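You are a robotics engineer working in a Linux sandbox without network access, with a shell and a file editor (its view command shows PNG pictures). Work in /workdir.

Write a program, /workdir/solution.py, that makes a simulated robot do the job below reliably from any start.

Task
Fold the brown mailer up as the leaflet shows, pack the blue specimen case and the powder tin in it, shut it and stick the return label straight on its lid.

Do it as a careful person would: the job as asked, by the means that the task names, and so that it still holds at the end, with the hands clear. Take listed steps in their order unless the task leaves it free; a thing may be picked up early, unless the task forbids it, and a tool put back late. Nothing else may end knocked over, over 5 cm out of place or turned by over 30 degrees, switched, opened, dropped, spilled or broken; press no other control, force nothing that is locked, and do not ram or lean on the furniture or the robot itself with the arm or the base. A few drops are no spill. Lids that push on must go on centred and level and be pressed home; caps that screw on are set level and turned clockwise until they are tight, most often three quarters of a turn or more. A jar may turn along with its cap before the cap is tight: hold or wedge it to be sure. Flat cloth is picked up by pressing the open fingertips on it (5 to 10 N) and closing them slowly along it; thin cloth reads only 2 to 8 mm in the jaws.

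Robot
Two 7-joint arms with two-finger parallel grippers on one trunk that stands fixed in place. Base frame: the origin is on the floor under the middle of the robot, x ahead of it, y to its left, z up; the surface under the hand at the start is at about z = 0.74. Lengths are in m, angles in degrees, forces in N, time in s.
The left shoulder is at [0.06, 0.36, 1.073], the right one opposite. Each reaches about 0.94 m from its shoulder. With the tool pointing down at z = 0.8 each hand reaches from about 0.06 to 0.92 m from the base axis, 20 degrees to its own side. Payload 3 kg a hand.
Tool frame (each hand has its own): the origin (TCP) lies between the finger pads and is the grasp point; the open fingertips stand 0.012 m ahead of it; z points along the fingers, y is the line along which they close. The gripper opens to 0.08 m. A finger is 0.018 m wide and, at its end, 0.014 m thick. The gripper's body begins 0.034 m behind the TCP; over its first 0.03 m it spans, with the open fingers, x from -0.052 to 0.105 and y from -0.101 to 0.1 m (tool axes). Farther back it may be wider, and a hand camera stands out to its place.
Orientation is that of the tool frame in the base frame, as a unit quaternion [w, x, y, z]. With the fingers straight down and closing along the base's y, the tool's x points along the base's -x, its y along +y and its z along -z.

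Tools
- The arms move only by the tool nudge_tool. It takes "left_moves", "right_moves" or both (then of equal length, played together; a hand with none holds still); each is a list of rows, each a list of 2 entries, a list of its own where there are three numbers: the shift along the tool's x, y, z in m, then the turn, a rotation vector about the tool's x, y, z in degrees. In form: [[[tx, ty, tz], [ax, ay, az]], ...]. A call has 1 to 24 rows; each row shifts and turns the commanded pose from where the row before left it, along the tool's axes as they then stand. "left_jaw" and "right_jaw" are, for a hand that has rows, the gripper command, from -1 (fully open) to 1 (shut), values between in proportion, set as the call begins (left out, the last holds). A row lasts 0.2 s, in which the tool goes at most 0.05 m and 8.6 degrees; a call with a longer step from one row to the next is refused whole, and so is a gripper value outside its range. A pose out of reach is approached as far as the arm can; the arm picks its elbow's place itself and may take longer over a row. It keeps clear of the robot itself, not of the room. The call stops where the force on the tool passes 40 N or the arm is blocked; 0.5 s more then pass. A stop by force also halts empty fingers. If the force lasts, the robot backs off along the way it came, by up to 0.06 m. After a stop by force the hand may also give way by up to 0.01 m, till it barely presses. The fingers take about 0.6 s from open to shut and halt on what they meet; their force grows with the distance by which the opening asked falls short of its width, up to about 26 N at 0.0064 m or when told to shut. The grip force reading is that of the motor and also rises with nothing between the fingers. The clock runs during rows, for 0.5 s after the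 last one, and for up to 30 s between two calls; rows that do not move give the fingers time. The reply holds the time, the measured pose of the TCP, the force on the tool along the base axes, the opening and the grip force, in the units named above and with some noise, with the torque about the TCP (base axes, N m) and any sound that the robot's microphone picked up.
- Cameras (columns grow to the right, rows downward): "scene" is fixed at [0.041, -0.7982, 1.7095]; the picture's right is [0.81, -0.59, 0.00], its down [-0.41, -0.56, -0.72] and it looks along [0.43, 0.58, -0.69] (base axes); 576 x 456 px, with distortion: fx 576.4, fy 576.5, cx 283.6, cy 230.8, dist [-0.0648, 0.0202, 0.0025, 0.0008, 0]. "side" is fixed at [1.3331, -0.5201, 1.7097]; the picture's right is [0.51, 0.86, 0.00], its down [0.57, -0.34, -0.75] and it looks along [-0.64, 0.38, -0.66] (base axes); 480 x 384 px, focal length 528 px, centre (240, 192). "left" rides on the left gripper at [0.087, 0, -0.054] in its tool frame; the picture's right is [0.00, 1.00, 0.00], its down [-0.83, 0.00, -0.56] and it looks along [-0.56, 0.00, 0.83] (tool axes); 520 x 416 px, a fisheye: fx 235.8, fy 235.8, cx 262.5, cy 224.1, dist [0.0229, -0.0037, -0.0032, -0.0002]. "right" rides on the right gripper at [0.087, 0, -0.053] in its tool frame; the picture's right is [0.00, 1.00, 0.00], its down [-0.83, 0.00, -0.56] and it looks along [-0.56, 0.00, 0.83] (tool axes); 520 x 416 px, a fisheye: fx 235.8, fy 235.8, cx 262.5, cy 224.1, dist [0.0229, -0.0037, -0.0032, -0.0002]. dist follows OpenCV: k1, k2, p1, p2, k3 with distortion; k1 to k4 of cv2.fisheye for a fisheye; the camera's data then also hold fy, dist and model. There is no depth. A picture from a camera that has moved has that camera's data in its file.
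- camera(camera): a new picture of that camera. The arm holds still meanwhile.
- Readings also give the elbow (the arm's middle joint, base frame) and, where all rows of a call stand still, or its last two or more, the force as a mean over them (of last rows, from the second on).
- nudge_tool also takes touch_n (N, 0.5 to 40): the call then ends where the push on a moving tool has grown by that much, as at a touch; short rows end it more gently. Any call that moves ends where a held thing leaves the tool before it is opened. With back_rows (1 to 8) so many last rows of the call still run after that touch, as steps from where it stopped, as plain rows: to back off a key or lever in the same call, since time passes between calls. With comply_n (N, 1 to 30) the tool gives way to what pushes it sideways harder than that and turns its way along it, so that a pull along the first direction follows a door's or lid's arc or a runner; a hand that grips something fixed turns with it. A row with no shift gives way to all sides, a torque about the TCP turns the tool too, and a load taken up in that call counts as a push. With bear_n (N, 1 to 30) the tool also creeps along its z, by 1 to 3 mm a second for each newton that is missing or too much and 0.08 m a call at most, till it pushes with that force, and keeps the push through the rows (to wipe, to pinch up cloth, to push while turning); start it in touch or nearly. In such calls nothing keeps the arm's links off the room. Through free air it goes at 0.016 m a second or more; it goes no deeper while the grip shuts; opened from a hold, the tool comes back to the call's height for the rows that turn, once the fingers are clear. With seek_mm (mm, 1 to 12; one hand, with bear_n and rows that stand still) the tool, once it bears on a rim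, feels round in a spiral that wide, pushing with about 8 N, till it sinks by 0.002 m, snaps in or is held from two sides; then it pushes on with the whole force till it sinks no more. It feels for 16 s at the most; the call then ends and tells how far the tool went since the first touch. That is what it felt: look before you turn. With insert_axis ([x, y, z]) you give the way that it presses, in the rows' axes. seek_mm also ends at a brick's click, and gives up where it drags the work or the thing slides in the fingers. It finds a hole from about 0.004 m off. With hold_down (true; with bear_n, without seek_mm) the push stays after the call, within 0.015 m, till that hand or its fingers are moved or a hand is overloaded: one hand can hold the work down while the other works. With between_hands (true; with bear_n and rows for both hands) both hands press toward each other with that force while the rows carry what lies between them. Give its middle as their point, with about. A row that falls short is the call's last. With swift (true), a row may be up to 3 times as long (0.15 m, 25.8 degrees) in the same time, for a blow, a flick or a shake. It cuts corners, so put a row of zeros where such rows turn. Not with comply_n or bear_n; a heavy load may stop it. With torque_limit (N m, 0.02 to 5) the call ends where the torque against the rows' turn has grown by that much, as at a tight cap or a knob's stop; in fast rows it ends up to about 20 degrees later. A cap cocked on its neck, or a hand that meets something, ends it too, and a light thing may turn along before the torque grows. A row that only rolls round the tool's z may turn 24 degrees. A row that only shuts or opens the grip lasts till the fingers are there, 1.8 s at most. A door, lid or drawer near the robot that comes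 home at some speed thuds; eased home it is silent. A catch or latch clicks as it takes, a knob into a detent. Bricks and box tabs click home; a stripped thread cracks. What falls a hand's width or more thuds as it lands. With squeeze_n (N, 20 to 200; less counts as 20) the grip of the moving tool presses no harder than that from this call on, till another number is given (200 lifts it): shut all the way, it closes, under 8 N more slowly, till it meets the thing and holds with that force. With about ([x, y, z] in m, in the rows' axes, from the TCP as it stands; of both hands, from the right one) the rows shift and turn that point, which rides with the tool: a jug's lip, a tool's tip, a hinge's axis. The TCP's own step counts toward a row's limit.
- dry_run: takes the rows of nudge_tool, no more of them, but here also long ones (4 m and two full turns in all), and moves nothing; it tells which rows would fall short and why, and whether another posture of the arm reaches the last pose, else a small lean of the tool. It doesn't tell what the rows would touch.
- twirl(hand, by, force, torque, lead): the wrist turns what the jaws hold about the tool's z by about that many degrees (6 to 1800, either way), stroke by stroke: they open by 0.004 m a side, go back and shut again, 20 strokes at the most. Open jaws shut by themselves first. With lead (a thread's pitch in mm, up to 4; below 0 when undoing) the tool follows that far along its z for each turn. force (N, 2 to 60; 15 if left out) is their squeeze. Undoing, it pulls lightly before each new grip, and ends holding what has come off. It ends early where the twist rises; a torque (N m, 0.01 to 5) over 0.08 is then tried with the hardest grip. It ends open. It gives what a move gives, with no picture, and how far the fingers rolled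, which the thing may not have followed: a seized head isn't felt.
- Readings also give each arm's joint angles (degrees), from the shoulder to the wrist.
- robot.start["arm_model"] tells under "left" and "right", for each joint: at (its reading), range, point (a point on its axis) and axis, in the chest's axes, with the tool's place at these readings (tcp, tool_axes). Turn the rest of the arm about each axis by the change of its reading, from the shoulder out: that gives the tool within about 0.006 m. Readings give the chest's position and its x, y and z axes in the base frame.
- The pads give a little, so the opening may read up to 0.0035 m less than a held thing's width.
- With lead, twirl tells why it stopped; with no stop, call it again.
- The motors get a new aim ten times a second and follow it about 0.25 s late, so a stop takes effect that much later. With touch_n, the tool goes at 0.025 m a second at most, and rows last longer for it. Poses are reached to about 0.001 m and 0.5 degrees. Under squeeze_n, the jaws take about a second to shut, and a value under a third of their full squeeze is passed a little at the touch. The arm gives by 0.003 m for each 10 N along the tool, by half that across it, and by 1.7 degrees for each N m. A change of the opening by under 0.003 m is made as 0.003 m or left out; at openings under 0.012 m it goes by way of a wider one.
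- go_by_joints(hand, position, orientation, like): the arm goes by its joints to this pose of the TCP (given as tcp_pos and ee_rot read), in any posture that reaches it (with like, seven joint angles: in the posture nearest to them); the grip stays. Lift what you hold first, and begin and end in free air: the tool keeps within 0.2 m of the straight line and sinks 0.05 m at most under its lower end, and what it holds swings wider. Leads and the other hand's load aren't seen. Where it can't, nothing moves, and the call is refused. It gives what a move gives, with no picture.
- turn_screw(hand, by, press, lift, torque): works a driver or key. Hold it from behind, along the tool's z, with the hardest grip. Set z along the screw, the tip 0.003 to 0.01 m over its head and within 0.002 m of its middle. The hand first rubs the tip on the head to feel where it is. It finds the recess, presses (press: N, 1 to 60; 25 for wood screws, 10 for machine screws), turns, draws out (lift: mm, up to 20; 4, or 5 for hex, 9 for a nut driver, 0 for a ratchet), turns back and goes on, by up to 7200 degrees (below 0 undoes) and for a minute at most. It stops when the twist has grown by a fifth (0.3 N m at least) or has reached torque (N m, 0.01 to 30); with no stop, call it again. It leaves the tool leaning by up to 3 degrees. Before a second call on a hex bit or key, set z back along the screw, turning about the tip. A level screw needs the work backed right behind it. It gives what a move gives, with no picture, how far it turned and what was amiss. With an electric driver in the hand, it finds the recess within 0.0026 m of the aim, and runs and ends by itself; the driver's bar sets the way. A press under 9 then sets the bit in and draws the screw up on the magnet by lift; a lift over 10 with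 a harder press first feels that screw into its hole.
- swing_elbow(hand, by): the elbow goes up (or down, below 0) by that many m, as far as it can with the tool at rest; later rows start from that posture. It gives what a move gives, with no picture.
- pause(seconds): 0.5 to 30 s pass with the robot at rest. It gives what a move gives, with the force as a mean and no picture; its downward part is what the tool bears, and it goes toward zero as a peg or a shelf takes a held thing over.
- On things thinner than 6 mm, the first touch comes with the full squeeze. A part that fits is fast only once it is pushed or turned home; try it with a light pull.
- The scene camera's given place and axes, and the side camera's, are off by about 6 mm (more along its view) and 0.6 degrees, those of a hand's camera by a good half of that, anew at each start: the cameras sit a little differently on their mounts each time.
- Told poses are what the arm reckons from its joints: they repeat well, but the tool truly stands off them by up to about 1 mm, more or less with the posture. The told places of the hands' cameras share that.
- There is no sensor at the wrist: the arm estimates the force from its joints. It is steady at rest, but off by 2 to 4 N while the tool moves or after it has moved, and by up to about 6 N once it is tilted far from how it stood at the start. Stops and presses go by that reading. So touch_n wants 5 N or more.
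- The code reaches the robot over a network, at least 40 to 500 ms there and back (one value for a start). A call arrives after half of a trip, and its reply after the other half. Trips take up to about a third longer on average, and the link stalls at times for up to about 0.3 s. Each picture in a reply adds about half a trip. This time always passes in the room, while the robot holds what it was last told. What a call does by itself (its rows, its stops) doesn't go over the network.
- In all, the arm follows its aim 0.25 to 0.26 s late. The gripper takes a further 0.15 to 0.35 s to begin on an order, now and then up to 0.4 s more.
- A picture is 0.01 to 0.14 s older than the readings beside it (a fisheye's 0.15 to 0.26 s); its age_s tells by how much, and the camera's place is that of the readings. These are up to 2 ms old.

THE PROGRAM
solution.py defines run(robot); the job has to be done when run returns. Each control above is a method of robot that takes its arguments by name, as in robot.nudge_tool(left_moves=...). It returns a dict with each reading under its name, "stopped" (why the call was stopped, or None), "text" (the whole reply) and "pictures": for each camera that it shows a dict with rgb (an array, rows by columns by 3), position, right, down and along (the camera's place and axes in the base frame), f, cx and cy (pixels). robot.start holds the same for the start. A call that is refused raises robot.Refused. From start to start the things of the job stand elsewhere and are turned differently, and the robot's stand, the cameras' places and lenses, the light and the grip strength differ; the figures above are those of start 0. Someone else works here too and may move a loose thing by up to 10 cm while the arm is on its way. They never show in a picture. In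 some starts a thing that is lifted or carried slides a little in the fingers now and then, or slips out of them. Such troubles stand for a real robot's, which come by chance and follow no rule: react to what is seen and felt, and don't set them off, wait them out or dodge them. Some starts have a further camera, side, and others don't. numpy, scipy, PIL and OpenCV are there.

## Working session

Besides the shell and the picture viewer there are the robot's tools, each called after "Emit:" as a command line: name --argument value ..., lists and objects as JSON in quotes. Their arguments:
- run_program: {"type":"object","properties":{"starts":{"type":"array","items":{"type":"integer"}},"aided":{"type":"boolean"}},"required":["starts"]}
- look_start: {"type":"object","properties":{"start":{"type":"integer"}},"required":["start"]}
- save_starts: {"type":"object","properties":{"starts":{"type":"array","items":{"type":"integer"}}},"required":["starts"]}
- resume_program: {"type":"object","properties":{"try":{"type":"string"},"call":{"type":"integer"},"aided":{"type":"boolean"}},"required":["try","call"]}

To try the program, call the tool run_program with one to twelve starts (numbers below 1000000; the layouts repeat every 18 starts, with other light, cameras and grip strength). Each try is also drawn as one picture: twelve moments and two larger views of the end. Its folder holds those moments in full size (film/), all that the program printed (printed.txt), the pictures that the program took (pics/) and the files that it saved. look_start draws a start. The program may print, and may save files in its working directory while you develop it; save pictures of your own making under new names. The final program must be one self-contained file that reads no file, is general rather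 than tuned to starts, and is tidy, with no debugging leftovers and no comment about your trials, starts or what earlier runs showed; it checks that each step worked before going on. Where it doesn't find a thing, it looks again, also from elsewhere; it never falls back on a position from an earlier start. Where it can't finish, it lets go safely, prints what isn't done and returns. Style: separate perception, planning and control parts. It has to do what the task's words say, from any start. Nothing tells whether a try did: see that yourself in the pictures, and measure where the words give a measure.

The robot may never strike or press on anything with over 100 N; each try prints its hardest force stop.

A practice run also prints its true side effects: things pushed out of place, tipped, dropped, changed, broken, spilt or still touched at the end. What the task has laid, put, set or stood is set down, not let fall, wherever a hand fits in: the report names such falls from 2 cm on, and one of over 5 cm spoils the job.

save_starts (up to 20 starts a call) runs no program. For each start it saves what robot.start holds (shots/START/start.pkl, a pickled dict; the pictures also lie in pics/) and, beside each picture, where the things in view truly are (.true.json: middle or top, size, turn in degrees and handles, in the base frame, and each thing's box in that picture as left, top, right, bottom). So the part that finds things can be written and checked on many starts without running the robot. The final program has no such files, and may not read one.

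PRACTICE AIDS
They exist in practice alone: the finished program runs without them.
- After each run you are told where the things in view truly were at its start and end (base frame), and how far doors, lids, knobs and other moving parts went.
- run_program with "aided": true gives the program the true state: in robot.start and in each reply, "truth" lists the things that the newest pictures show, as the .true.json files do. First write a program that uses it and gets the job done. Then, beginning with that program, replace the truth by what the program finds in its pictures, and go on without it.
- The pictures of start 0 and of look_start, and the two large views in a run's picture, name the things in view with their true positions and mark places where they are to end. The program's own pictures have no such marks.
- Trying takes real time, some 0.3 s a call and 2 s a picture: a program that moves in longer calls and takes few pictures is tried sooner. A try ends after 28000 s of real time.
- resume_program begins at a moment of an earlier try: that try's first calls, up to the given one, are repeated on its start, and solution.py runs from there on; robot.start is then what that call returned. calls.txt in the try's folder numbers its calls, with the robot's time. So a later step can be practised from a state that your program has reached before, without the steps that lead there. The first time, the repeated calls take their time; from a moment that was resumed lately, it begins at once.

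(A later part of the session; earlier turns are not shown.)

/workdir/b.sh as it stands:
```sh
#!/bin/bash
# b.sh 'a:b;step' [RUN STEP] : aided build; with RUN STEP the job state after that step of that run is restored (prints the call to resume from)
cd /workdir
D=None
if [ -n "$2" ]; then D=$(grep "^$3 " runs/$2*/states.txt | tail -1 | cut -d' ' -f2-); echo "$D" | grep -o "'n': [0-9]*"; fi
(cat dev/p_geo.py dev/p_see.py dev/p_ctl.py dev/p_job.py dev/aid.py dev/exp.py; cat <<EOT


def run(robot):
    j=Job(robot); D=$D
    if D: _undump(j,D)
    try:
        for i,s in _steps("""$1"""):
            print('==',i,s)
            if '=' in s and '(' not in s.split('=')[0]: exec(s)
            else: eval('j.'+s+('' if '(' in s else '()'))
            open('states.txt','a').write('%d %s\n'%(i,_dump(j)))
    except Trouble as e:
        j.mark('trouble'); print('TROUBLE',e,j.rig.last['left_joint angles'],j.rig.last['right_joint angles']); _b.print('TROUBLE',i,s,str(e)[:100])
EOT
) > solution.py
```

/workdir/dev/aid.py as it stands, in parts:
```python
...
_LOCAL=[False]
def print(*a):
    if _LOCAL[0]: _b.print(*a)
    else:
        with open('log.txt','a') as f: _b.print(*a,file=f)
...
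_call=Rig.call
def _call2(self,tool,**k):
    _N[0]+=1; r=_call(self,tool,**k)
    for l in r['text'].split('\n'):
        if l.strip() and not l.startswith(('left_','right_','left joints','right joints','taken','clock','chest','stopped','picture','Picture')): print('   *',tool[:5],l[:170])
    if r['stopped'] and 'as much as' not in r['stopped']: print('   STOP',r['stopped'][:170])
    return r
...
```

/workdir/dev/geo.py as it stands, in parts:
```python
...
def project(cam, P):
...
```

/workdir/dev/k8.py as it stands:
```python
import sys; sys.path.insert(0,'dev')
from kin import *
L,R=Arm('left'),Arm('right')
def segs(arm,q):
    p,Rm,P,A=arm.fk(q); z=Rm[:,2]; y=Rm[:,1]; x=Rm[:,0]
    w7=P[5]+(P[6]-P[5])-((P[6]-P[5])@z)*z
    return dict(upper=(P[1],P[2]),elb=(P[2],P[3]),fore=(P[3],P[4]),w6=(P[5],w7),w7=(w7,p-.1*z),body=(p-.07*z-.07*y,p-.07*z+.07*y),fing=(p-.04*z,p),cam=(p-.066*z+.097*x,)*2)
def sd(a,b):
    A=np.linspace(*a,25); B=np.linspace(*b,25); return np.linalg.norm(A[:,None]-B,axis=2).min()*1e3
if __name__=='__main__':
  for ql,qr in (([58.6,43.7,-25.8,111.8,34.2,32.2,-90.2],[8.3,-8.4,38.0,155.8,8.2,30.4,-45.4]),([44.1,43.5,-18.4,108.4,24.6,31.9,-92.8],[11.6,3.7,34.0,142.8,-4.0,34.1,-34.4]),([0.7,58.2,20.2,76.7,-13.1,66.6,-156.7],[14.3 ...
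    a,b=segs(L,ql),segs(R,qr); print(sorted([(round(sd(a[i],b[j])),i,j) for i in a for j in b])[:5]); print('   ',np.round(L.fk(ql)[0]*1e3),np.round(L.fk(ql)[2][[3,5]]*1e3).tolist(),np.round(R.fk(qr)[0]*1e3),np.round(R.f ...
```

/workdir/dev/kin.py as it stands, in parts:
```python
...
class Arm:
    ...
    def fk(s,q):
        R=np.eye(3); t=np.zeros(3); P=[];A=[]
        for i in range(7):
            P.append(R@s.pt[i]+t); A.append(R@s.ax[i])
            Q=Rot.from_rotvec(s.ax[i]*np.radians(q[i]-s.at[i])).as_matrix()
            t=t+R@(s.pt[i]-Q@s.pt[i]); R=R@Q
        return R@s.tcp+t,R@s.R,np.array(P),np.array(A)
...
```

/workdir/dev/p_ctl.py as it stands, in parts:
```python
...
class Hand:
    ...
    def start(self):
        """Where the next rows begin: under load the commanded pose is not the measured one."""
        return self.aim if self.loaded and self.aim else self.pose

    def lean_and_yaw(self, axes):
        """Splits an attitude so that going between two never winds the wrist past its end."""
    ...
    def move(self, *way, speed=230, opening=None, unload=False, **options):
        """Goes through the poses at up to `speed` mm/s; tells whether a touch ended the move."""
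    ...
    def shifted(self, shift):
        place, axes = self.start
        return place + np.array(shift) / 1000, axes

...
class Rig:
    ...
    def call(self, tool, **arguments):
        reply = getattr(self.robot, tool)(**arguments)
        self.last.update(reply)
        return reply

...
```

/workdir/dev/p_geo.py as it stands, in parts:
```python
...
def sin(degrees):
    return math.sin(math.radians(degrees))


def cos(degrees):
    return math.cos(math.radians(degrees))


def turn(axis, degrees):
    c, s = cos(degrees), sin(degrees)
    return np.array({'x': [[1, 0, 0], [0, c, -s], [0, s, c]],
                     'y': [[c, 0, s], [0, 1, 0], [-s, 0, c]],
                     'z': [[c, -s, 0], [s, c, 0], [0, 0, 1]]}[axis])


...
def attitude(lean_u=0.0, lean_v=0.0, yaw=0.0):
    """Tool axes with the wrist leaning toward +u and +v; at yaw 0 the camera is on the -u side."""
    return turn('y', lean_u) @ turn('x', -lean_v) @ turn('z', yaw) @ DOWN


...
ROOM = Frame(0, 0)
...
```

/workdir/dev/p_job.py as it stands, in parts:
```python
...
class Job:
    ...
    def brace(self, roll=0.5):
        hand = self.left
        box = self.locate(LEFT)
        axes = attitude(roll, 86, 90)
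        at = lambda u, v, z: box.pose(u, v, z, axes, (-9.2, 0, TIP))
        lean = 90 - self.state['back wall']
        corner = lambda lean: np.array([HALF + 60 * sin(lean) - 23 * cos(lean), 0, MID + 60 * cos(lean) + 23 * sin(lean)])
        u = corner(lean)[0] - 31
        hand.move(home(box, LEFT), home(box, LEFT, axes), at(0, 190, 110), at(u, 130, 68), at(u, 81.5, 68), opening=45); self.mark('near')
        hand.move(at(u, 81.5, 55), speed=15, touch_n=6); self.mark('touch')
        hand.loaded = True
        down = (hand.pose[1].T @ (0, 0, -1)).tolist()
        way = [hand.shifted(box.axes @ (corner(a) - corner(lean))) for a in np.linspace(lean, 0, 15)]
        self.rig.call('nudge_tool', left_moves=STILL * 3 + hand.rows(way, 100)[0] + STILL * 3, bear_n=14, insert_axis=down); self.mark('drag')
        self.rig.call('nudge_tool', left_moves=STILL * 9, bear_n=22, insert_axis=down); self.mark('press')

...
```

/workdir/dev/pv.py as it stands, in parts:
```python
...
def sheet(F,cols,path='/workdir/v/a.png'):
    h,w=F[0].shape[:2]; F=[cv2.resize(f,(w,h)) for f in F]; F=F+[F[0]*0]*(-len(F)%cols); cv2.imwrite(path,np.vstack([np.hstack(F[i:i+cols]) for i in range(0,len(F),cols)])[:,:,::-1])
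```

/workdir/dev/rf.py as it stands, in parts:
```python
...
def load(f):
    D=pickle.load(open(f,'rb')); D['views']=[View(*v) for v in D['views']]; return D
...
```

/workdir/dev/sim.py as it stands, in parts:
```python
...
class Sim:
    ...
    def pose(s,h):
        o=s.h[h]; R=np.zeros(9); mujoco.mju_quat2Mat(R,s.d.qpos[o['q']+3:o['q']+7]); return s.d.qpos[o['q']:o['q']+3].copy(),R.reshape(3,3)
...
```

```bash
cd /workdir && python3 - <<'E'
s=open('dev/aid.py').read()
s=s.replace("    _N[0]+=1; r=_call(self,tool,**k)\n","""    _N[0]+=1; q0=[self.last.get(h+'_joint angles') for h in ('left','right')]; r=_call(self,tool,**k)
    if not _LOCAL[0] and tool!='camera':
        with open('moves.pkl','ab') as f: _pk.dump(dict(n=_N[0],tool=tool,k=k,q0=q0,r={a:b for a,b in r.items() if a not in ('pictures','truth')}),f)
""")
open('dev/aid.py','w').write(s)
E
cat > dev/exp.py <<'E'
def _probe(self):
    rig=self.rig; rng=np.random.default_rng(int(abs(self.left.pose[0][0])*1e6+rig.robot.start['pictures']['left']['rgb'].sum())%100000)
    def jump(h,pose):
        q=Rotation.from_matrix(pose[1]).as_quat(); x,y=pose[0][:2]; b=math.degrees(math.atan2(y-.36*h.side,x-.06)); sw=rng.uniform(0,45)*h.side
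        yaw=math.degrees(h.lean_and_yaw(pose[1])[3])
        rig.call('go_by_joints',hand=h.name,position=pose[0].tolist(),orientation=[q[3],*q[:3]],like=[b+sw,25,-sw,120,0,50,float(np.clip(b-yaw,-200,110))])
    def att(s):
        k=rng.integers(5)
        if k==0: return attitude(rng.uniform(-20,20),0,rng.uniform(-170,60) if s>0 else rng.uniform(-60,150))
        if k==1: return attitude(0,s*rng.uniform(0,50),-90*s)
        if k==2: return attitude(0,s*rng.uniform(30,85),90*s)
        if k==3: return attitude(0,s*rng.uniform(0,45),0)
        return attitude(rng.uniform(0,35),0,-179) if s>0 else attitude(rng.uniform(-30,30),0,90)
    while rig.last['clock']<330:
        s=int(rng.choice([1,-1])); a,b=rig.hand[s],rig.hand[-s]
        try:
            pa=ROOM.pose(rng.uniform(430,640),s*rng.uniform(20,160),rng.uniform(140,200),att(s))
            jump(b,ROOM.pose(rng.uniform(400,600),-s*rng.uniform(280,330),rng.uniform(160,260),att(-s))); jump(a,pa)
            for _ in range(3):
                p0=b.pose; g=pa[0]+(rng.uniform(-.25,.1),0,rng.uniform(0,.12)); g[0]=max(g[0],.28); d=g-p0[0]; d*=.012/np.linalg.norm(d); n=0
                lead=6; r=rig.call('nudge_tool',**{b.name+'_moves':[[(p0[1].T@d).tolist(),[0,0,0]]]*24})
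                if 'short by' not in r['text'] and not r['stopped']: r=rig.call('nudge_tool',**{b.name+'_moves':[[(p0[1].T@d).tolist(),[0,0,0]]]*12})
                b.move((p0[0],p0[1]@turn('z',rng.uniform(-15,15))))
            if rng.random()<.4: rig.call('swing_elbow',hand=b.name,by=float(rng.uniform(-.08,.05))); b.move(b.shifted((30,-s*20,30)),speed=50)
        except (Trouble,rig.robot.Refused) as e: print('X',str(e)[:200])
Job.probe=_probe
E
./b.sh 'probe'
```

```text
(no output)
```

Emit:
run_program --starts '[1,4,6,11]'

```text
start 1: the program crashed; ended at 359 s after 116 calls; force stops 7, the hardest at 57 N; side effects: none; picture: runs/046_start1/film.png
truly, at the start (base frame, m): brown mailer middle [0.562, -0.078, 0.741], turned -59.0 degrees; blue specimen case middle [0.58, 0.231, 0.749], turned -116.0 degrees; brown mailer inside top [0.565, -0.076, 0.743], turned -59.0 degrees; powder tin middle [0.715, 0.282, 0.749], turned -90.0 degrees; return label middle [0.619, -0.363, 0.816], turned -76.0 degrees; label feeder middle [0.661, -0.352, 0.777], turned -76.0 degrees; brown mailer left lid wing middle [0.651, 0.092, 0.741], turned to 0.0 degrees (shut 90.0, open 0.0); brown mailer left back ear middle [0.576, 0.056, 0.741], turned to 0.0 degrees (shut 90.0, open 0.0); brown mailer right front ear middle [0.547, -0.212, 0.741], turned to -0.0 degrees (shut 90.0, open 0.0); brown mailer right inner wall middle [0.658, -0.24, 0.741], turned to -0.0 degrees (shut 90.0, open 0.0); brown mailer right wall top middle [0.641, -0.211, 0.741], turned to -0.0 degrees (shut 90.0, open 0.0); brown mailer left inner wall middle [0.465, 0.084, 0.741], turned to -0.0 degrees (shut 90.0, open 0.0); brown mailer right outer wall middle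 [0.623, -0.181, 0.741], turned to -0.0 degrees (shut 90.0, open 0.0); brown mailer left wall top middle [0.482, 0.055, 0.741], turned to -0.0 degrees (shut 90.0, open 0.0); brown mailer left outer wall middle [0.5, 0.025, 0.741], turned to -0.0 degrees (shut 90.0, open 0.0); brown mailer lid middle [0.703, 0.007, 0.741], turned to -0.0 degrees (shut 90.0, open 0.0)
truly, at the end (base frame, m): brown mailer middle [0.562, -0.078, 0.741], turned -59.0 degrees; blue specimen case middle [0.58, 0.231, 0.749], turned -116.0 degrees; brown mailer inside top [0.565, -0.076, 0.743], turned -59.0 degrees; powder tin middle [0.715, 0.282, 0.749], turned -90.0 degrees; return label middle [0.619, -0.363, 0.816], turned -76.0 degrees; brown mailer left back ear middle [0.576, 0.056, 0.741], turned to 0.0 degrees (shut 90.0, open 0.0); brown mailer left lid wing middle [0.651, 0.092, 0.741], turned to 0.0 degrees (shut 90.0, open 0.0); brown mailer back wall middle [0.633, -0.035, 0.741], turned to -0.0 degrees (shut 90.0, open 0.0); brown mailer lid middle [0.703, 0.007, 0.741], turned to -0.0 degrees (shut 90.0, open 0.0); brown mailer left outer wall middle [0.5, 0.025, 0.741], turned to -0.0 degrees (shut 90.0, open 0.0); brown mailer left wall top middle [0.482, 0.055, 0.741], turned to -0.0 degrees (shut 90.0, open 0.0); brown mailer tuck flap middle [0.769, 0.046, 0.741], turned to -0.0 degrees (shut 90.0, open 0.0); brown mailer left inner wall middle [0.465, 0.084, 0.741], turned to -0.0 degrees (shut 90.0, open 0.0); brown mailer right lid wing middle [0.754, -0.079, 0.741], turned to 0.0 degrees (shut 90.0, open 0.0); brown mailer right back ear middle [0.687, -0.128, 0.741], turned to 0.0 degrees (shut 90.0, open 0.0); brown mailer left front ear middle [0.436, -0.027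, 0.741], turned to -0.0 degrees (shut 90.0, open 0.0)
truly, parts that move: brown mailer left lid wing turns from 90 (shut) to 0 (open) degrees: 0 at the start, 0 to 0 on the way, 0 at the end; brown mailer left back ear turns from 90 (shut) to 0 (open) degrees: 0 at the start, 0 to 0 on the way, 0 at the end; brown mailer right front ear turns from 90 (shut) to 0 (open) degrees: -0 at the start, -0 to -0 on the way, -0 at the end; brown mailer right inner wall turns from 90 (shut) to 0 (open) degrees: -0 at the start, -0 to -0 on the way, -0 at the end; brown mailer right wall top turns from 90 (shut) to 0 (open) degrees: -0 at the start, -0 to -0 on the way, -0 at the end; brown mailer left inner wall turns from 90 (shut) to 0 (open) degrees: -0 at the start, -0 to -0 on the way, -0 at the end; brown mailer right outer wall turns from 90 (shut) to 0 (open) degrees: -0 at the start, -0 to -0 on the way, -0 at the end; brown mailer left wall top turns from 90 (shut) to 0 (open) degrees: -0 at the start, -0 to -0 on the way, -0 at the end
Traceback (most recent call last):
  File "solution.py", line 1050, in run
    open('states.txt','a').write('%d %s\n'%(i,_dump(j)))
                                              ~~~~~^^^
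  File "solution.py", line 1010, in _dump
    return repr(dict(state={k:round(float(v),1) for k,v in j.state.items()},things={k:f(v) for k,v in j.things.items()},site=f(j.site),edge=f(j.edge),mounts=[np.round(h.mount,2).tolist() for h in (j.left,j.right)],loaded=[h.loaded for h in (j.left,j.right)],n=_N[0])).replace('np.float64','').replace('np.int64','')
                                                                                                                                              ^^^^^^
AttributeError: 'Job' object has no attribute 'edge'

start 4: the program crashed; ended at 363 s after 114 calls; force stops 3, the hardest at 48 N; side effects: none; picture: runs/046_start4/film.png
truly, at the start (base frame, m): brown mailer middle [0.583, -0.022, 0.741], turned -88.0 degrees; blue specimen case middle [0.539, 0.28, 0.749], turned -106.0 degrees; brown mailer inside top [0.587, -0.022, 0.743], turned -88.0 degrees; powder tin middle [0.678, 0.24, 0.749], turned -88.0 degrees; return label middle [0.605, -0.377, 0.816], turned -83.0 degrees; label feeder middle [0.647, -0.372, 0.777], turned -83.0 degrees; brown mailer right inner wall middle [0.589, -0.211, 0.741], turned to -0.0 degrees (shut 90.0, open 0.0); brown mailer right wall top middle [0.588, -0.177, 0.741], turned to -0.0 degrees (shut 90.0, open 0.0); brown mailer left inner wall middle [0.576, 0.167, 0.741], turned to -0.0 degrees (shut 90.0, open 0.0); brown mailer right outer wall middle [0.587, -0.142, 0.741], turned to -0.0 degrees (shut 90.0, open 0.0); brown mailer right back ear middle [0.668, -0.127, 0.741], turned to 0.0 degrees (shut 90.0, open 0.0); brown mailer left wall top middle [0.578, 0.133, 0.741], turned to -0.0 degrees (shut 90.0, open 0.0); brown mailer right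 lid wing middle [0.751, -0.116, 0.741], turned to 0.0 degrees (shut 90.0, open 0.0); brown mailer left outer wall middle [0.579, 0.098, 0.741], turned to -0.0 degrees (shut 90.0, open 0.0); brown mailer right front ear middle [0.505, -0.132, 0.741], turned to -0.0 degrees (shut 90.0, open 0.0); brown mailer left front ear middle [0.498, 0.083, 0.741], turned to -0.0 degrees (shut 90.0, open 0.0)
truly, at the end (base frame, m): brown mailer middle [0.583, -0.022, 0.741], turned -88.0 degrees; blue specimen case middle [0.539, 0.28, 0.749], turned -106.0 degrees; brown mailer inside top [0.587, -0.022, 0.743], turned -88.0 degrees; powder tin middle [0.678, 0.24, 0.749], turned -88.0 degrees; return label middle [0.605, -0.377, 0.816], turned -83.0 degrees; brown mailer left outer wall middle [0.579, 0.098, 0.741], turned to -0.0 degrees (shut 90.0, open 0.0); brown mailer left wall top middle [0.578, 0.133, 0.741], turned to -0.0 degrees (shut 90.0, open 0.0); brown mailer left back ear middle [0.661, 0.088, 0.741], turned to 0.0 degrees (shut 90.0, open 0.0); brown mailer left inner wall middle [0.576, 0.167, 0.741], turned to -0.0 degrees (shut 90.0, open 0.0); label feeder middle [0.647, -0.372, 0.777], turned -83.0 degrees; brown mailer left front ear middle [0.498, 0.083, 0.741], turned to -0.0 degrees (shut 90.0, open 0.0); brown mailer back wall middle [0.666, -0.019, 0.741], turned to -0.0 degrees (shut 90.0, open 0.0); brown mailer left lid wing middle [0.744, 0.084, 0.741], turned to 0.0 degrees (shut 90.0, open 0.0); brown mailer front wall middle [0.5, -0.025, 0.741], turned to 0.0 degrees (shut 90.0, open 0.0); brown mailer right inner wall middle [0.589, -0.211, 0.741], turned to -0.0 degrees (shut 90.0, open 0.0); brown mailer lid middle [0.747, -0.016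, 0.741], turned to -0.0 degrees (shut 90.0, open 0.0)
truly, parts that move: brown mailer right inner wall turns from 90 (shut) to 0 (open) degrees: -0 at the start, -0 to -0 on the way, -0 at the end; brown mailer right wall top turns from 90 (shut) to 0 (open) degrees: -0 at the start, -0 to -0 on the way, -0 at the end; brown mailer left inner wall turns from 90 (shut) to 0 (open) degrees: -0 at the start, -0 to -0 on the way, -0 at the end; brown mailer right outer wall turns from 90 (shut) to 0 (open) degrees: -0 at the start, -0 to -0 on the way, -0 at the end; brown mailer right back ear turns from 90 (shut) to 0 (open) degrees: 0 at the start, 0 to 0 on the way, 0 at the end; brown mailer left wall top turns from 90 (shut) to 0 (open) degrees: -0 at the start, -0 to -0 on the way, -0 at the end; brown mailer right lid wing turns from 90 (shut) to 0 (open) degrees: 0 at the start, 0 to 0 on the way, 0 at the end; brown mailer left outer wall turns from 90 (shut) to 0 (open) degrees: -0 at the start, -0 to -0 on the way, -0 at the end
Traceback (most recent call last):
  File "solution.py", line 1050, in run
    open('states.txt','a').write('%d %s\n'%(i,_dump(j)))
                                              ~~~~~^^^
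  File "solution.py", line 1010, in _dump
    return repr(dict(state={k:round(float(v),1) for k,v in j.state.items()},things={k:f(v) for k,v in j.things.items()},site=f(j.site),edge=f(j.edge),mounts=[np.round(h.mount,2).tolist() for h in (j.left,j.right)],loaded=[h.loaded for h in (j.left,j.right)],n=_N[0])).replace('np.float64','').replace('np.int64','')
                                                                                                                                              ^^^^^^
AttributeError: 'Job' object has no attribute 'edge'

start 6: the program crashed; ended at 344 s after 103 calls; force stops 4, the hardest at 52 N; side effects: none; picture: runs/046_start6/film.png
truly, at the start (base frame, m): brown mailer middle [0.563, 0.092, 0.741], turned -93.0 degrees; blue specimen case middle [0.526, 0.421, 0.749], turned -94.0 degrees; brown mailer inside top [0.567, 0.092, 0.743], turned -93.0 degrees; powder tin middle [0.701, 0.422, 0.749], turned -114.0 degrees; return label middle [0.601, -0.215, 0.816], turned -95.0 degrees; brown mailer right front ear middle [0.477, -0.012, 0.741], turned to -0.0 degrees (shut 90.0, open 0.0); brown mailer right wall top middle [0.556, -0.063, 0.741], turned to -0.0 degrees (shut 90.0, open 0.0); brown mailer right inner wall middle [0.555, -0.097, 0.741], turned to -0.0 degrees (shut 90.0, open 0.0); brown mailer right outer wall middle [0.558, -0.028, 0.741], turned to -0.0 degrees (shut 90.0, open 0.0); brown mailer front wall middle [0.481, 0.096, 0.741], turned to 0.0 degrees (shut 90.0, open 0.0); brown mailer right back ear middle [0.64, -0.019, 0.741], turned to 0.0 degrees (shut 90.0, open 0.0); label feeder middle [0.644, -0.219, 0.777], turned -95.0 degrees; brown mailer left front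 ear middle [0.487, 0.203, 0.741], turned to -0.0 degrees (shut 90.0, open 0.0); brown mailer back wall middle [0.646, 0.088, 0.741], turned to -0.0 degrees (shut 90.0, open 0.0); brown mailer left inner wall middle [0.572, 0.281, 0.741], turned to -0.0 degrees (shut 90.0, open 0.0); brown mailer left wall top middle [0.57, 0.247, 0.741], turned to -0.0 degrees (shut 90.0, open 0.0)
truly, at the end (base frame, m): brown mailer middle [0.563, 0.092, 0.741], turned -93.0 degrees; blue specimen case middle [0.526, 0.421, 0.749], turned -94.0 degrees; brown mailer inside top [0.567, 0.092, 0.743], turned -93.0 degrees; powder tin middle [0.701, 0.422, 0.749], turned -114.0 degrees; return label middle [0.601, -0.215, 0.816], turned -95.0 degrees; brown mailer right front ear middle [0.477, -0.012, 0.741], turned to -0.0 degrees (shut 90.0, open 0.0); brown mailer right inner wall middle [0.555, -0.097, 0.741], turned to -0.0 degrees (shut 90.0, open 0.0); brown mailer right wall top middle [0.556, -0.063, 0.741], turned to -0.0 degrees (shut 90.0, open 0.0); brown mailer right outer wall middle [0.558, -0.028, 0.741], turned to -0.0 degrees (shut 90.0, open 0.0); brown mailer front wall middle [0.481, 0.096, 0.741], turned to 0.0 degrees (shut 90.0, open 0.0); brown mailer left inner wall middle [0.572, 0.281, 0.741], turned to -0.0 degrees (shut 90.0, open 0.0); brown mailer left wall top middle [0.57, 0.247, 0.741], turned to -0.0 degrees (shut 90.0, open 0.0); brown mailer right back ear middle [0.64, -0.019, 0.741], turned to 0.0 degrees (shut 90.0, open 0.0); brown mailer left front ear middle [0.487, 0.203, 0.741], turned to -0.0 degrees (shut 90.0, open 0.0); brown mailer left outer wall middle [0.569, 0.212, 0.741], turned to -0.0 degrees (shut 90.0, open 0.0); label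 feeder middle [0.644, -0.219, 0.777], turned -95.0 degrees
truly, parts that move: brown mailer right front ear turns from 90 (shut) to 0 (open) degrees: -0 at the start, -0 to -0 on the way, -0 at the end; brown mailer right wall top turns from 90 (shut) to 0 (open) degrees: -0 at the start, -0 to -0 on the way, -0 at the end; brown mailer right inner wall turns from 90 (shut) to 0 (open) degrees: -0 at the start, -0 to -0 on the way, -0 at the end; brown mailer right outer wall turns from 90 (shut) to 0 (open) degrees: -0 at the start, -0 to -0 on the way, -0 at the end; brown mailer front wall turns from 90 (shut) to 0 (open) degrees: 0 at the start, 0 to 0 on the way, 0 at the end; brown mailer right back ear turns from 90 (shut) to 0 (open) degrees: 0 at the start, 0 to 0 on the way, 0 at the end; brown mailer left front ear turns from 90 (shut) to 0 (open) degrees: -0 at the start, -0 to -0 on the way, -0 at the end; brown mailer back wall turns from 90 (shut) to 0 (open) degrees: -0 at the start, -0 to -0 on the way, -0 at the end
Traceback (most recent call last):
  File "solution.py", line 1050, in run
    open('states.txt','a').write('%d %s\n'%(i,_dump(j)))
                                              ~~~~~^^^
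  File "solution.py", line 1010, in _dump
    return repr(dict(state={k:round(float(v),1) for k,v in j.state.items()},things={k:f(v) for k,v in j.things.items()},site=f(j.site),edge=f(j.edge),mounts=[np.round(h.mount,2).tolist() for h in (j.left,j.right)],loaded=[h.loaded for h in (j.left,j.right)],n=_N[0])).replace('np.float64','').replace('np.int64','')
                                                                                                                                              ^^^^^^
AttributeError: 'Job' object has no attribute 'edge'

start 11: the program crashed; ended at 335 s after 100 calls; force stops 4, the hardest at 61 N; side effects: none; picture: runs/046_start11/film.png
truly, at the start (base frame, m): brown mailer middle [0.587, -0.006, 0.741], turned -110.0 degrees; blue specimen case middle [0.643, 0.397, 0.749], turned -63.0 degrees; brown mailer inside top [0.591, -0.008, 0.743], turned -110.0 degrees; powder tin middle [0.749, 0.349, 0.749], turned -127.0 degrees; return label middle [0.67, -0.256, 0.816], turned -96.0 degrees; brown mailer right back ear middle [0.627, -0.135, 0.741], turned to 0.0 degrees (shut 90.0, open 0.0); brown mailer right outer wall middle [0.546, -0.119, 0.741], turned to -0.0 degrees (shut 90.0, open 0.0); brown mailer right wall top middle [0.534, -0.152, 0.741], turned to -0.0 degrees (shut 90.0, open 0.0); brown mailer right inner wall middle [0.522, -0.184, 0.741], turned to -0.0 degrees (shut 90.0, open 0.0); brown mailer left inner wall middle [0.651, 0.171, 0.741], turned to -0.0 degrees (shut 90.0, open 0.0); brown mailer right lid wing middle [0.707, -0.156, 0.741], turned to 0.0 degrees (shut 90.0, open 0.0); label feeder middle [0.713, -0.261, 0.777], turned -96.0 degrees; brown mailer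 back wall middle [0.665, -0.035, 0.741], turned to -0.0 degrees (shut 90.0, open 0.0); brown mailer right front ear middle [0.473, -0.079, 0.741], turned to -0.0 degrees (shut 90.0, open 0.0); brown mailer left wall top middle [0.64, 0.139, 0.741], turned to -0.0 degrees (shut 90.0, open 0.0); brown mailer lid middle [0.741, -0.062, 0.741], turned to -0.0 degrees (shut 90.0, open 0.0)
truly, at the end (base frame, m): brown mailer middle [0.587, -0.006, 0.741], turned -110.0 degrees; blue specimen case middle [0.643, 0.397, 0.749], turned -63.0 degrees; brown mailer inside top [0.591, -0.008, 0.743], turned -110.0 degrees; powder tin middle [0.749, 0.349, 0.749], turned -127.0 degrees; return label middle [0.67, -0.256, 0.816], turned -96.0 degrees; brown mailer left outer wall middle [0.628, 0.107, 0.741], turned to -0.0 degrees (shut 90.0, open 0.0); brown mailer left back ear middle [0.7, 0.067, 0.741], turned to 0.0 degrees (shut 90.0, open 0.0); brown mailer left wall top middle [0.64, 0.139, 0.741], turned to -0.0 degrees (shut 90.0, open 0.0); brown mailer back wall middle [0.665, -0.035, 0.741], turned to -0.0 degrees (shut 90.0, open 0.0); brown mailer left inner wall middle [0.651, 0.171, 0.741], turned to -0.0 degrees (shut 90.0, open 0.0); brown mailer left front ear middle [0.547, 0.123, 0.741], turned to -0.0 degrees (shut 90.0, open 0.0); brown mailer front wall middle [0.509, 0.022, 0.741], turned to 0.0 degrees (shut 90.0, open 0.0); brown mailer left lid wing middle [0.775, 0.032, 0.741], turned to 0.0 degrees (shut 90.0, open 0.0); brown mailer lid middle [0.741, -0.062, 0.741], turned to -0.0 degrees (shut 90.0, open 0.0); label feeder middle [0.713, -0.261, 0.777], turned -96.0 degrees; brown mailer right inner wall middle [0.522, -0.184, 0.741], turned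 to -0.0 degrees (shut 90.0, open 0.0)
truly, parts that move: brown mailer right back ear turns from 90 (shut) to 0 (open) degrees: 0 at the start, 0 to 0 on the way, 0 at the end; brown mailer right outer wall turns from 90 (shut) to 0 (open) degrees: -0 at the start, -0 to -0 on the way, -0 at the end; brown mailer right wall top turns from 90 (shut) to 0 (open) degrees: -0 at the start, -0 to -0 on the way, -0 at the end; brown mailer right inner wall turns from 90 (shut) to 0 (open) degrees: -0 at the start, -0 to -0 on the way, -0 at the end; brown mailer left inner wall turns from 90 (shut) to 0 (open) degrees: -0 at the start, -0 to -0 on the way, -0 at the end; brown mailer right lid wing turns from 90 (shut) to 0 (open) degrees: 0 at the start, 0 to 0 on the way, 0 at the end; brown mailer back wall turns from 90 (shut) to 0 (open) degrees: -0 at the start, -0 to -0 on the way, -0 at the end; brown mailer right front ear turns from 90 (shut) to 0 (open) degrees: -0 at the start, -0 to -0 on the way, -0 at the end
Traceback (most recent call last):
  File "solution.py", line 1050, in run
    open('states.txt','a').write('%d %s\n'%(i,_dump(j)))
                                              ~~~~~^^^
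  File "solution.py", line 1010, in _dump
    return repr(dict(state={k:round(float(v),1) for k,v in j.state.items()},things={k:f(v) for k,v in j.things.items()},site=f(j.site),edge=f(j.edge),mounts=[np.round(h.mount,2).tolist() for h in (j.left,j.right)],loaded=[h.loaded for h in (j.left,j.right)],n=_N[0])).replace('np.float64','').replace('np.int64','')
                                                                                                                                              ^^^^^^
AttributeError: 'Job' object has no attribute 'edge'
```

```bash
cd /workdir; echo > dev/exp.py; sed -i 's/edge=f(j.edge)/edge=f(getattr(j,"edge",None))/' dev/aid.py; cat > dev/mv.py <<'E'
import sys,glob,re; sys.path.insert(0,'/workdir/dev')
from kin import *
def moves(pat):
    out=[]
    for f in sorted(glob.glob(pat)):
        with open(f,'rb') as h:
            while True:
                try: m=pickle.load(h); m['f']=f; out.append(m)
                except EOFError: break
    return out
ARM={h:Arm(h) for h in ('left','right')}
def swivel(h,q):
    P=ARM[h].fk(q)[2]; s,e,w=P[1],P[3],P[5]; n=(w-s)/np.linalg.norm(w-s); up=np.array([0,0,1.])-n[2]*n; up/=np.linalg.norm(up); out=np.cross(up,n)*(1 if h=='left' else -1)
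    return np.degrees(np.arctan2((e-s)@out,(e-s)@up))
E
python3 - <<'E'
import sys; sys.path.insert(0,'dev')
from mv import *
import collections
M=moves('runs/046*/moves.pkl'); print(len(M))
C=collections.Counter()
for m in M:
    for l in m['r']['text'].split('\n'):
        if l.strip() and not l.startswith(('left_','right_','clock','chest')): C[m['tool'][:5]+' '+re.sub(r'-?[\d.]+','#',l)[:200].replace('left','H').replace('right','H')]+=1
for k,v in C.most_common(22): print(v,k)
t=0
for m in M[:34]:
    h=m['k'].get('hand') or ('left' if 'left_moves' in m['k'] else 'right'); q=m['r'][h+'_joint angles']
    print(m['tool'][:5],h[0],'%.1f'%(m['r']['clock']-t),len(m['k'].get(h+'_moves',[])) or np.round(m['k'].get('like',m['k'].get('by')),2).astype(float).round(0),np.round(q).astype(int),'sw %.0f'%swivel(h,q)); t=m['r']['clock']
E
grep -h "^X" runs/046*/log.txt | sed 's/[0-9.]\+/#/g' | sort | uniq -c | sort -rn | head
```

```text
432
343 nudge H joints allow a turn about the tool's z of: [#, #]
276 nudge stops so far: #, the hardest at # N
54 nudge H hand out of reach, approached as far as the arm can: row # (row #: the arm would meet the other arm; short by # m and # degrees)
54 go_by stops so far: #, the hardest at # N
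17 nudge stopped in row # (H hand): the force on the tool passed its limit at # N (the readings are from after the stop) (hand on the other arm); the commanded pose is now the measured one
13 swing stops so far: #, the hardest at # N
1 nudge stopped in row # (H hand): the force on the tool passed its limit at # N (the readings are from after the stop); the commanded pose is now the measured one
1 nudge H hand out of reach, approached as far as the arm can: row # (row #: joint # at its end (# is at the shoulder); short by # m and # degrees)
1 swing H hand out of reach, approached as far as the arm can: row #
go_by r 2.1 [ -6.  25.  14. 120.   0.  50.  63.] [  5 -12   2 156   0  32  64] sw -1
go_by l 3.1 [-19.  25.  -7. 120.   0.  50. 103.] [-43  62  82 116 -70  70 -61] sw 62
nudge r 5.4 24 [ 20  12  18 129  -9  38 102] sw 4
nudge r 1.5 12 [ 22  15  18 126  -8  35 107] sw 5
nudge r 2.8 7 [  4 -12   3 155   0  33  65] sw -1
nudge r 5.5 24 [ 20  10  20 130  -9  38 104] sw 4
nudge r 2.0 12 [ 24  16  20 123 -11  37 114] sw 5
nudge r 2.4 8 [  4 -12   4 153   0  35  75] sw -1
nudge r 1.6 1 [  4 -12   4 155  -1  34  77] sw -1
nudge r 5.4 24 [ 17  -6  26 136   0  48 111] sw -3
nudge r 4.6 12 [-49 -45  89 117  46  70  90] sw -48
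nudge r 3.1 9 [-59 -30  71 152  42  43  33] sw -29
swing r 1.3 -0.0 [-68 -49  79 150  60  57  21] sw -49
nudge r 1.6 5 [-74 -48  77 144  56  60  20] sw -49
go_by l 2.3 [ 25.  25. -29. 120.   0.  50. 110.] [ -74   79   91  124  -54  106 -127] sw 80
go_by r 4.4 [ 10.  25.  28. 120.   0.  50. -52.] [ -37   18   73  143   48   18 -102] sw 17
nudge l 5.4 24 [ -31   75   90   96  -44  102 -112] sw 77
nudge l 2.8 12 [ -10   73   86   72  -42  107 -112] sw 76
nudge l 3.2 9 [ -74   79   91  124  -54  106 -137] sw 80
nudge l 5.4 24 [ -40   75   95  114  -41   97 -112] sw 78
nudge l 2.2 12 [ -35   74   95  112  -40   96 -110] sw 78
nudge l 2.1 7 [ -74   81   92  124  -55  108 -143] sw 82
nudge l 5.4 24 [ -37   75   96  108  -42  101 -122] sw 80
nudge l 1.7 12 [ -29   73   95  101  -40  100 -120] sw 79
nudge l 2.2 8 [ -74   80   91  124  -55  107 -140] sw 81
swing l 1.1 -0.0 [ -73   90   95  123  -60  115 -135] sw 92
nudge l 1.6 5 [ -72   81   95  117  -55  113 -142] sw 84
go_by l 1.3 [ -6.  25.  -2. 120.   0.  50. 110.] [ -80   77  100  134  -56  100 -123] sw 79
go_by r 2.2 [ -1.  25.  37. 120.   0.  50. -54.] [ -4  14  39 128  -2  51 -54] sw 9
nudge l 4.8 24 [ -39   69   94  105  -49   97 -112] sw 74
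nudge l 1.8 6 [ -80   78  100  134  -56  100 -126] sw 80
nudge l 4.6 24 [ -40   72   93  109  -52   94 -114] sw 75
nudge l 1.8 6 [ -80   76  100  134  -55   99 -120] sw 78
nudge l 4.6 24 [ -42   72   92  114  -52   91 -105] sw 75
      1 X the right hand was stopped in row # (right hand): the force on the tool passed its limit at # N (the readings are from after the stop) (hand on the other arm); the commanded pose is now the measured 
      1 X the left hand was stopped in row # (right hand): the force on the tool passed its limit at # N (the readings are from after the stop) (hand on the other arm); the commanded pose is now the measured o
      1 X it found no way there; nothing moved
```

```bash
cd /workdir && cat > dev/fk2.py <<'E'
import sys; sys.path.insert(0,'/workdir/dev')
from mv import *
def rod(a,t):
    K=np.array([[0,-a[2],a[1]],[a[2],0,-a[0]],[-a[1],a[0],0]]); return np.eye(3)+np.sin(t)*K+(1-np.cos(t))*K@K
def fk(s,q):
    R=np.eye(3); t=np.zeros(3); P=np.empty((7,3));A=np.empty((7,3)); d=np.radians(q-s.at)
    for i in range(7):
        P[i]=R@s.pt[i]+t; A[i]=R@s.ax[i]; Q=rod(s.ax[i],d[i]); t=t+R@(s.pt[i]-Q@s.pt[i]); R=R@Q
    return R@s.tcp+t,R@s.R,P,A
def rv(D): return .5*np.array([D[2,1]-D[1,2],D[0,2]-D[2,0],D[1,0]-D[0,1]])
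def jac(p,P,A): return np.vstack([np.cross(A,p-P).T,A.T])
def cases(pat):
    out=[]
    for m in moves(pat):
        if m['tool']!='nudge_tool' or m['r']['stopped'] or 'short' in m['r']['text'] or 'bear_n' in m['k']: continue
        for i,h in enumerate(('left','right')):
            if h+'_moves' in m['k']: out.append((h,np.array(m['q0'][i]),m['k'][h+'_moves'],np.array(m['r'][h+'_joint angles'])))
    return out
def replay(h,q,rows,pull=None,W=np.ones(7)):
    s=ARM[h]; p,R,_,_=fk(s,q); q=q.copy(); G=[]
    for t,r in rows:
        p=p+R@t; R=R@Rot.from_rotvec(r,degrees=True).as_matrix()
        for it in range(3):
            p0,R0,P,A=fk(s,q); J=jac(p0,P,A)*W; e=np.r_[p-p0,rv(R@R0.T)]; Jp=J.T@np.linalg.inv(J@J.T+1e-6*np.eye(6)); d=Jp@e
            if it==0:
                n=np.linalg.svd(J)[2][-1]
                if pull is not None: d=d+n*(n@pull(s,q))
            q=q+np.degrees(d*W)
    return q
if __name__=='__main__':
    C=cases('runs/046*/moves.pkl'); print(len(C))
    E=[]
    for h,q0,rows,q1 in C:
        q=replay(h,q0,rows); E.append((swivel(h,q1)-swivel(h,q),swivel(h,q1)-swivel(h,q0),len(rows),swivel(h,q0),*q1))
    E=np.array(E); print(np.percentile(abs(E[:,0]),[25,50,75,90,97]),np.percentile(abs(E[:,1]),[25,50,75,90,97]))
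    np.set_printoptions(suppress=True,linewidth=150); print(np.round(E[np.argsort(-abs(E[:,0]))][[0,2,4,6,8,10,13,16,20,25,30,35,40,50,60,70,80,100,120]]).astype(int))
E
python3 dev/fk2.py
```

```text
273
[0.0934391  0.29096816 0.65166989 1.07280815 2.95091456] [ 1.47629297  4.40210111  9.27997577 15.53237432 21.02735519]
[[-182 -184   12   77   21   80   74   26  -46  113 -124]
 [  -8   -8    5   92  -72   81   95  117  -55  113 -142]
 [  -6   -3    7  -24   58   27  -81  142   79  118   16]
 [   4   -3   24  -78  -43  -81   73  158  110  102   74]
 [   3   17   24    7    1   38   40   89  -16   74   66]
 [   3    4    9   10  -44   32   27  124   57   84   18]
 [  -2   -1    7  -22   57   22  -81  143   76  114   18]
 [   2    1   24  -22   93   22  -75  142  116   88   40]
 [  -1    9   24    7  -22   23   45  119   68   45   56]
 [  -1   20    9  -48  -59  -30   71  152   42   43   33]
 [  -1  -21    8   24  -42    5   46  136   -4   48  -74]
 [   1    3    6   75  -80   76  100  134  -55   99 -120]
 [   1    9   12   18  -13   36   50  129  110   47    3]
 [   1   11   12    2   -3   18   48  122   60   24 -102]
 [  -1    4   24    2  -11    8   47  139   32   26    7]
 [  -1   12   12    3    0   16   58  125    1   56   59]
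 [  -1    0    5   74  112  -67  -81  109  -60   96  -71]
 [   0    6    6   64  -73   65  100  124  -63   87 -115]
 [   0   -6   10    7    9  -23   -1  153    1   54  -96]]
```

```bash
cd /workdir && cat > dev/k9.py <<'E'
import sys; sys.path.insert(0,'/workdir/dev')
from fk2 import *
import k8
M=moves('runs/046*/moves.pkl'); pos=[]; neg=[]
for m in M:
    q=[np.array(m['r'][h+'_joint angles']) for h in ('left','right')]
    (pos if 'other arm;' in m['r']['text'] else neg).append(q)
pos+=[np.array(x) for x in (([58.6,43.7,-25.8,111.8,34.2,32.2,-90.2],[8.3,-8.4,38.0,155.8,8.2,30.4,-45.4]),([44.1,43.5,-18.4,108.4,24.6,31.9,-92.8],[11.6,3.7,34.0,142.8,-4.0,34.1,-34.4]),([0.7,58.2,20.2,76.7,-13.1,66.6,-156.7],[14.3,43.6,24.3,87.5,-16.5,57.0,-47.4]),([18.1,43.7,-2.9,100.5,9.2,55.2,-169.4],[6.3,28.6,40.0,117.5,-21.3,45.8,-31.4]),([6.5,47.8,8.6,92.9,-1.8,57.8,-162.5],[13.9,29.2,32.1,111.0,-16.4,49.4,-37.1]))]
if __name__=='__main__':
  seen=set()
  for nm,S_ in (('pos',pos),('neg',neg)):
    O=[]
    for ql,qr in S_:
        a,b=k8.segs(k8.L,ql),k8.segs(k8.R,qr); O.append(sorted([(round(k8.sd(a[i],b[j])),*sorted((i,j))) for i in a for j in b])[:3])
    O.sort()
    print(nm); print('\n'.join(' '.join('%d %s-%s'%x for x in o) for o in (O[::2] if nm=='pos' else O[:24:2])))
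E
python3 dev/k9.py
```

```text
pos
35 cam-fing 57 body-body 95 body-cam
47 body-fing 89 fing-w7 107 body-body
55 body-cam 85 body-body 101 body-cam
58 body-cam 64 cam-fing 102 fing-fing
63 cam-w7 76 body-fing 83 cam-w6
64 body-fing 77 body-body 100 fing-fing
67 body-body 138 body-fing 140 body-fing
69 body-w7 84 body-body 103 body-fing
71 body-body 105 body-fing 115 body-w7
74 body-body 80 body-w7 102 body-fing
76 body-body 128 body-fing 131 body-w7
79 body-body 85 body-w7 100 body-fing
80 body-w7 90 body-w6 107 body-fing
81 body-fing 112 body-body 152 fing-w7
82 body-body 107 body-fing 125 cam-fing
84 body-cam 104 cam-fing 123 body-w7
87 body-w7 91 body-body 108 body-fing
91 body-body 93 body-w7 99 body-fing
92 cam-fing 96 body-cam 109 cam-w7
95 body-fing 130 body-w7 136 cam-w6
101 body-body 102 body-fing 102 fing-fing
103 body-fing 122 body-body 132 body-w7
105 body-cam 107 body-w7 116 body-fing
110 body-fing 121 cam-w6 125 cam-w7
112 body-fing 134 body-cam 139 cam-w6
120 body-fing 131 body-body 145 body-w7
129 body-fing 143 cam-fing 151 body-body
132 body-w6 133 body-w7 148 body-fore
157 body-fore 159 body-w6 174 fore-w7
175 body-fore 175 body-w6 182 body-body
neg
5 cam-fing 70 body-cam 100 body-fing
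39 body-fing 96 body-w7 100 body-body
43 body-body 90 body-w7 95 body-fing
45 body-cam 56 fing-fing 61 cam-w7
50 body-fing 72 fing-fing 80 cam-fing
54 body-fing 63 fing-w7 85 fing-fing
58 body-cam 86 cam-fing 90 body-fing
60 body-fing 74 fing-w7 78 fing-fing
63 body-body 92 body-fing 106 body-w7
64 body-body 89 body-fing 104 body-w7
65 body-fing 85 body-cam 95 body-w7
68 body-body 126 body-fing 135 body-w7
```

```bash
cd /workdir && cat > dev/k10.py <<'E'
import sys; sys.path.insert(0,'/workdir/dev')
from k9 import *
from scipy.optimize import least_squares,differential_evolution
def frames(h,q):
    p,R,P,A=fk(ARM[h],q); z=R[:,2]; w7=P[5]+(P[6]-P[5])-((P[6]-P[5])@z)*z
    return p,R,P,A,w7
def axis(h,q):
    p,R,P,A,w7=frames(h,q); z=R[:,2]
    return dict(fore=(P[3],P[4]),w6=(P[5],w7),w7=(w7,p-.1*z),hand=(p-.1*z,p-.05*z),fing=(p-.05*z,p))
if __name__=='__main__':
  for nm,S_ in (('pos',pos),('neg',neg)):
    O=[]
    for ql,qr in S_:
        a,b=axis('left',ql),axis('right',qr); O.append(sorted([(round(k8.sd(a[i],b[j])),*sorted((i,j))) for i in a for j in b])[:4])
    O.sort()
    print(nm); print('\n'.join(' '.join('%d %s-%s'%x for x in o) for o in (O[::2]+O[-3:] if nm=='pos' else O[:16:2])))
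E
python3 dev/k10.py; grep -h "other arm;" runs/046*/log.txt | sed 's/.*short by//' | head -20 | tr '\n' ' '
```

```text
pos
75 fing-fing 75 fing-hand 92 fing-w7 110 hand-hand
86 fing-hand 87 fing-w7 93 fing-fing 100 hand-w7
96 fing-fing 96 fing-hand 96 hand-hand 97 hand-w7
101 fing-hand 104 fing-fing 104 fing-w7 128 hand-hand
102 fing-fing 112 fing-hand 141 fing-w7 143 fing-hand
107 fing-hand 108 fing-fing 113 fing-w7 136 hand-w7
116 fing-fing 116 fing-hand 130 fing-w7 141 hand-hand
120 fing-fing 121 fing-hand 122 fing-w7 122 hand-hand
122 fing-hand 123 fing-fing 130 fing-w7 142 fing-hand
127 fing-hand 129 fing-fing 130 fing-w7 164 hand-hand
132 fing-fing 132 fing-hand 140 fing-w7 149 hand-hand
133 fing-hand 135 fing-fing 135 fing-w7 152 hand-hand
137 fing-w7 138 fing-hand 153 fing-fing 154 fing-w6
144 fing-hand 144 fing-w7 146 hand-w7 147 w7-w7
145 fing-fing 145 fing-hand 146 fing-w7 147 hand-hand
146 fing-fing 148 fing-hand 163 fing-w7 175 hand-hand
147 fing-fing 153 fing-hand 156 fing-hand 156 hand-hand
149 w6-w7 150 fing-hand 150 hand-hand 150 hand-w7
155 fing-fing 156 fing-hand 157 fing-hand 157 hand-hand
163 hand-w7 163 w7-w7 165 hand-hand 165 hand-w7
168 fing-fing 168 fing-hand 174 fing-w7 174 hand-hand
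168 fore-w7 170 fore-w6 173 fore-hand 185 fing-fore
172 fing-fing 172 w6-w7 173 fing-hand 173 w6-w6
172 w6-w6 172 w6-w7 173 fore-w6 173 fore-w7
174 fore-w7 177 fore-hand 178 fore-w6 186 fing-fore
178 fore-w6 178 fore-w7 192 fore-hand 203 hand-w6
181 fore-w7 182 w6-w7 186 fore-w6 189 fore-hand
189 fore-w7 191 fore-w6 198 fore-hand 211 hand-w6
194 fore-w7 194 w6-w7 196 fing-hand 197 fing-fing
200 fing-hand 200 fing-w7 202 hand-w6 202 hand-w7
194 fore-w7 194 w6-w7 196 fing-hand 197 fing-fing
197 fing-fing 202 fing-hand 202 fing-hand 203 hand-hand
200 fing-hand 200 fing-w7 202 hand-w6 202 hand-w7
neg
27 fing-fing 41 fing-hand 71 fing-hand 85 fing-w7
51 fing-fing 61 fing-hand 63 fing-hand 69 hand-hand
57 fing-fing 88 fing-hand 90 fing-hand 101 hand-hand
70 fing-hand 74 fing-fing 74 fing-w7 106 hand-hand
73 fing-fing 90 fing-hand 99 fing-hand 118 hand-hand
76 fing-fing 106 fing-hand 124 fing-hand 147 fing-w7
89 fing-fing 90 fing-hand 108 fing-w7 129 fing-hand
92 fing-fing 92 fing-hand 105 fing-w7 133 hand-hand
 0.012 m and 0.0 degrees)  0.003 m and 0.0 degrees)  0.012 m and 0.0 degrees)  0.007 m and 0.0 degrees)  0.012 m and 0.0 degrees)  0.007 m and 0.0 degrees)  0.01 m and 0.0 degrees)  0.012 m and 0.0 degrees)  0.012 m and 0.0 degrees)  0.009 m and 0.0 degrees)  0.009 m and 0.0 degrees)  0.012 m and 0.0 degrees)  0.011 m and 0.0 degrees)  0.009 m and 0.0 degrees)  0.004 m and 0.0 degrees)  0.009 m and 0.0 degrees)  0.012 m and 0.0 degrees)  0.008 m and 0.0 degrees)  0.012 m and 0.0 degrees)  0.006 m and 0.0 degrees) 
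```

```bash
cd /workdir && cat dev/geo.py | sed -n 1,49p | grep "^def"; python3 - <<'E'
import sys; sys.path.insert(0,'dev')
from pv import *
import geo
F=[]
for s in (0,15,11):
    S=pickle.load(open(f'shots/{s}/start.pkl','rb')); print(s,list(S['pictures']),S['chest position'])
    for c in ('side','scene'):
        if c in S['pictures']:
            p=S['pictures'][c]; im=cv2.resize(np.clip(p['rgb']*1.8,0,255).astype(np.uint8),None,fx=1,fy=1)
            for x in (.1,.15,.2,.25):
                uv=geo.project(p,np.array([(x,y,.74) for y in np.linspace(-.5,.5,21)])); 
                for q in uv: cv2.circle(im,tuple(np.int32(q)),1,(255,0,0) if x!=.2 else (0,255,0),-1)
            F.append(im); break
sheet(F,3)
E
```

```text
def project(cam, P):
def rays(cam, uv):
def on_plane(cam,uv,z):
def tri(cams,uvs):
def load(path):
def warp(cam,o,ex,ey,w,h):
def save(p,rgb): cv2.imwrite(p,np.ascontiguousarray(rgb[:,:,::-1]))
0 ['scene', 'right', 'left', 'side'] [0.0001, -0.0, 1.0732]
15 ['scene', 'right', 'left', 'side'] [-0.0, 0.0, 1.0729]
11 ['scene', 'right', 'left', 'side'] [0.0001, -0.0, 1.073]
```

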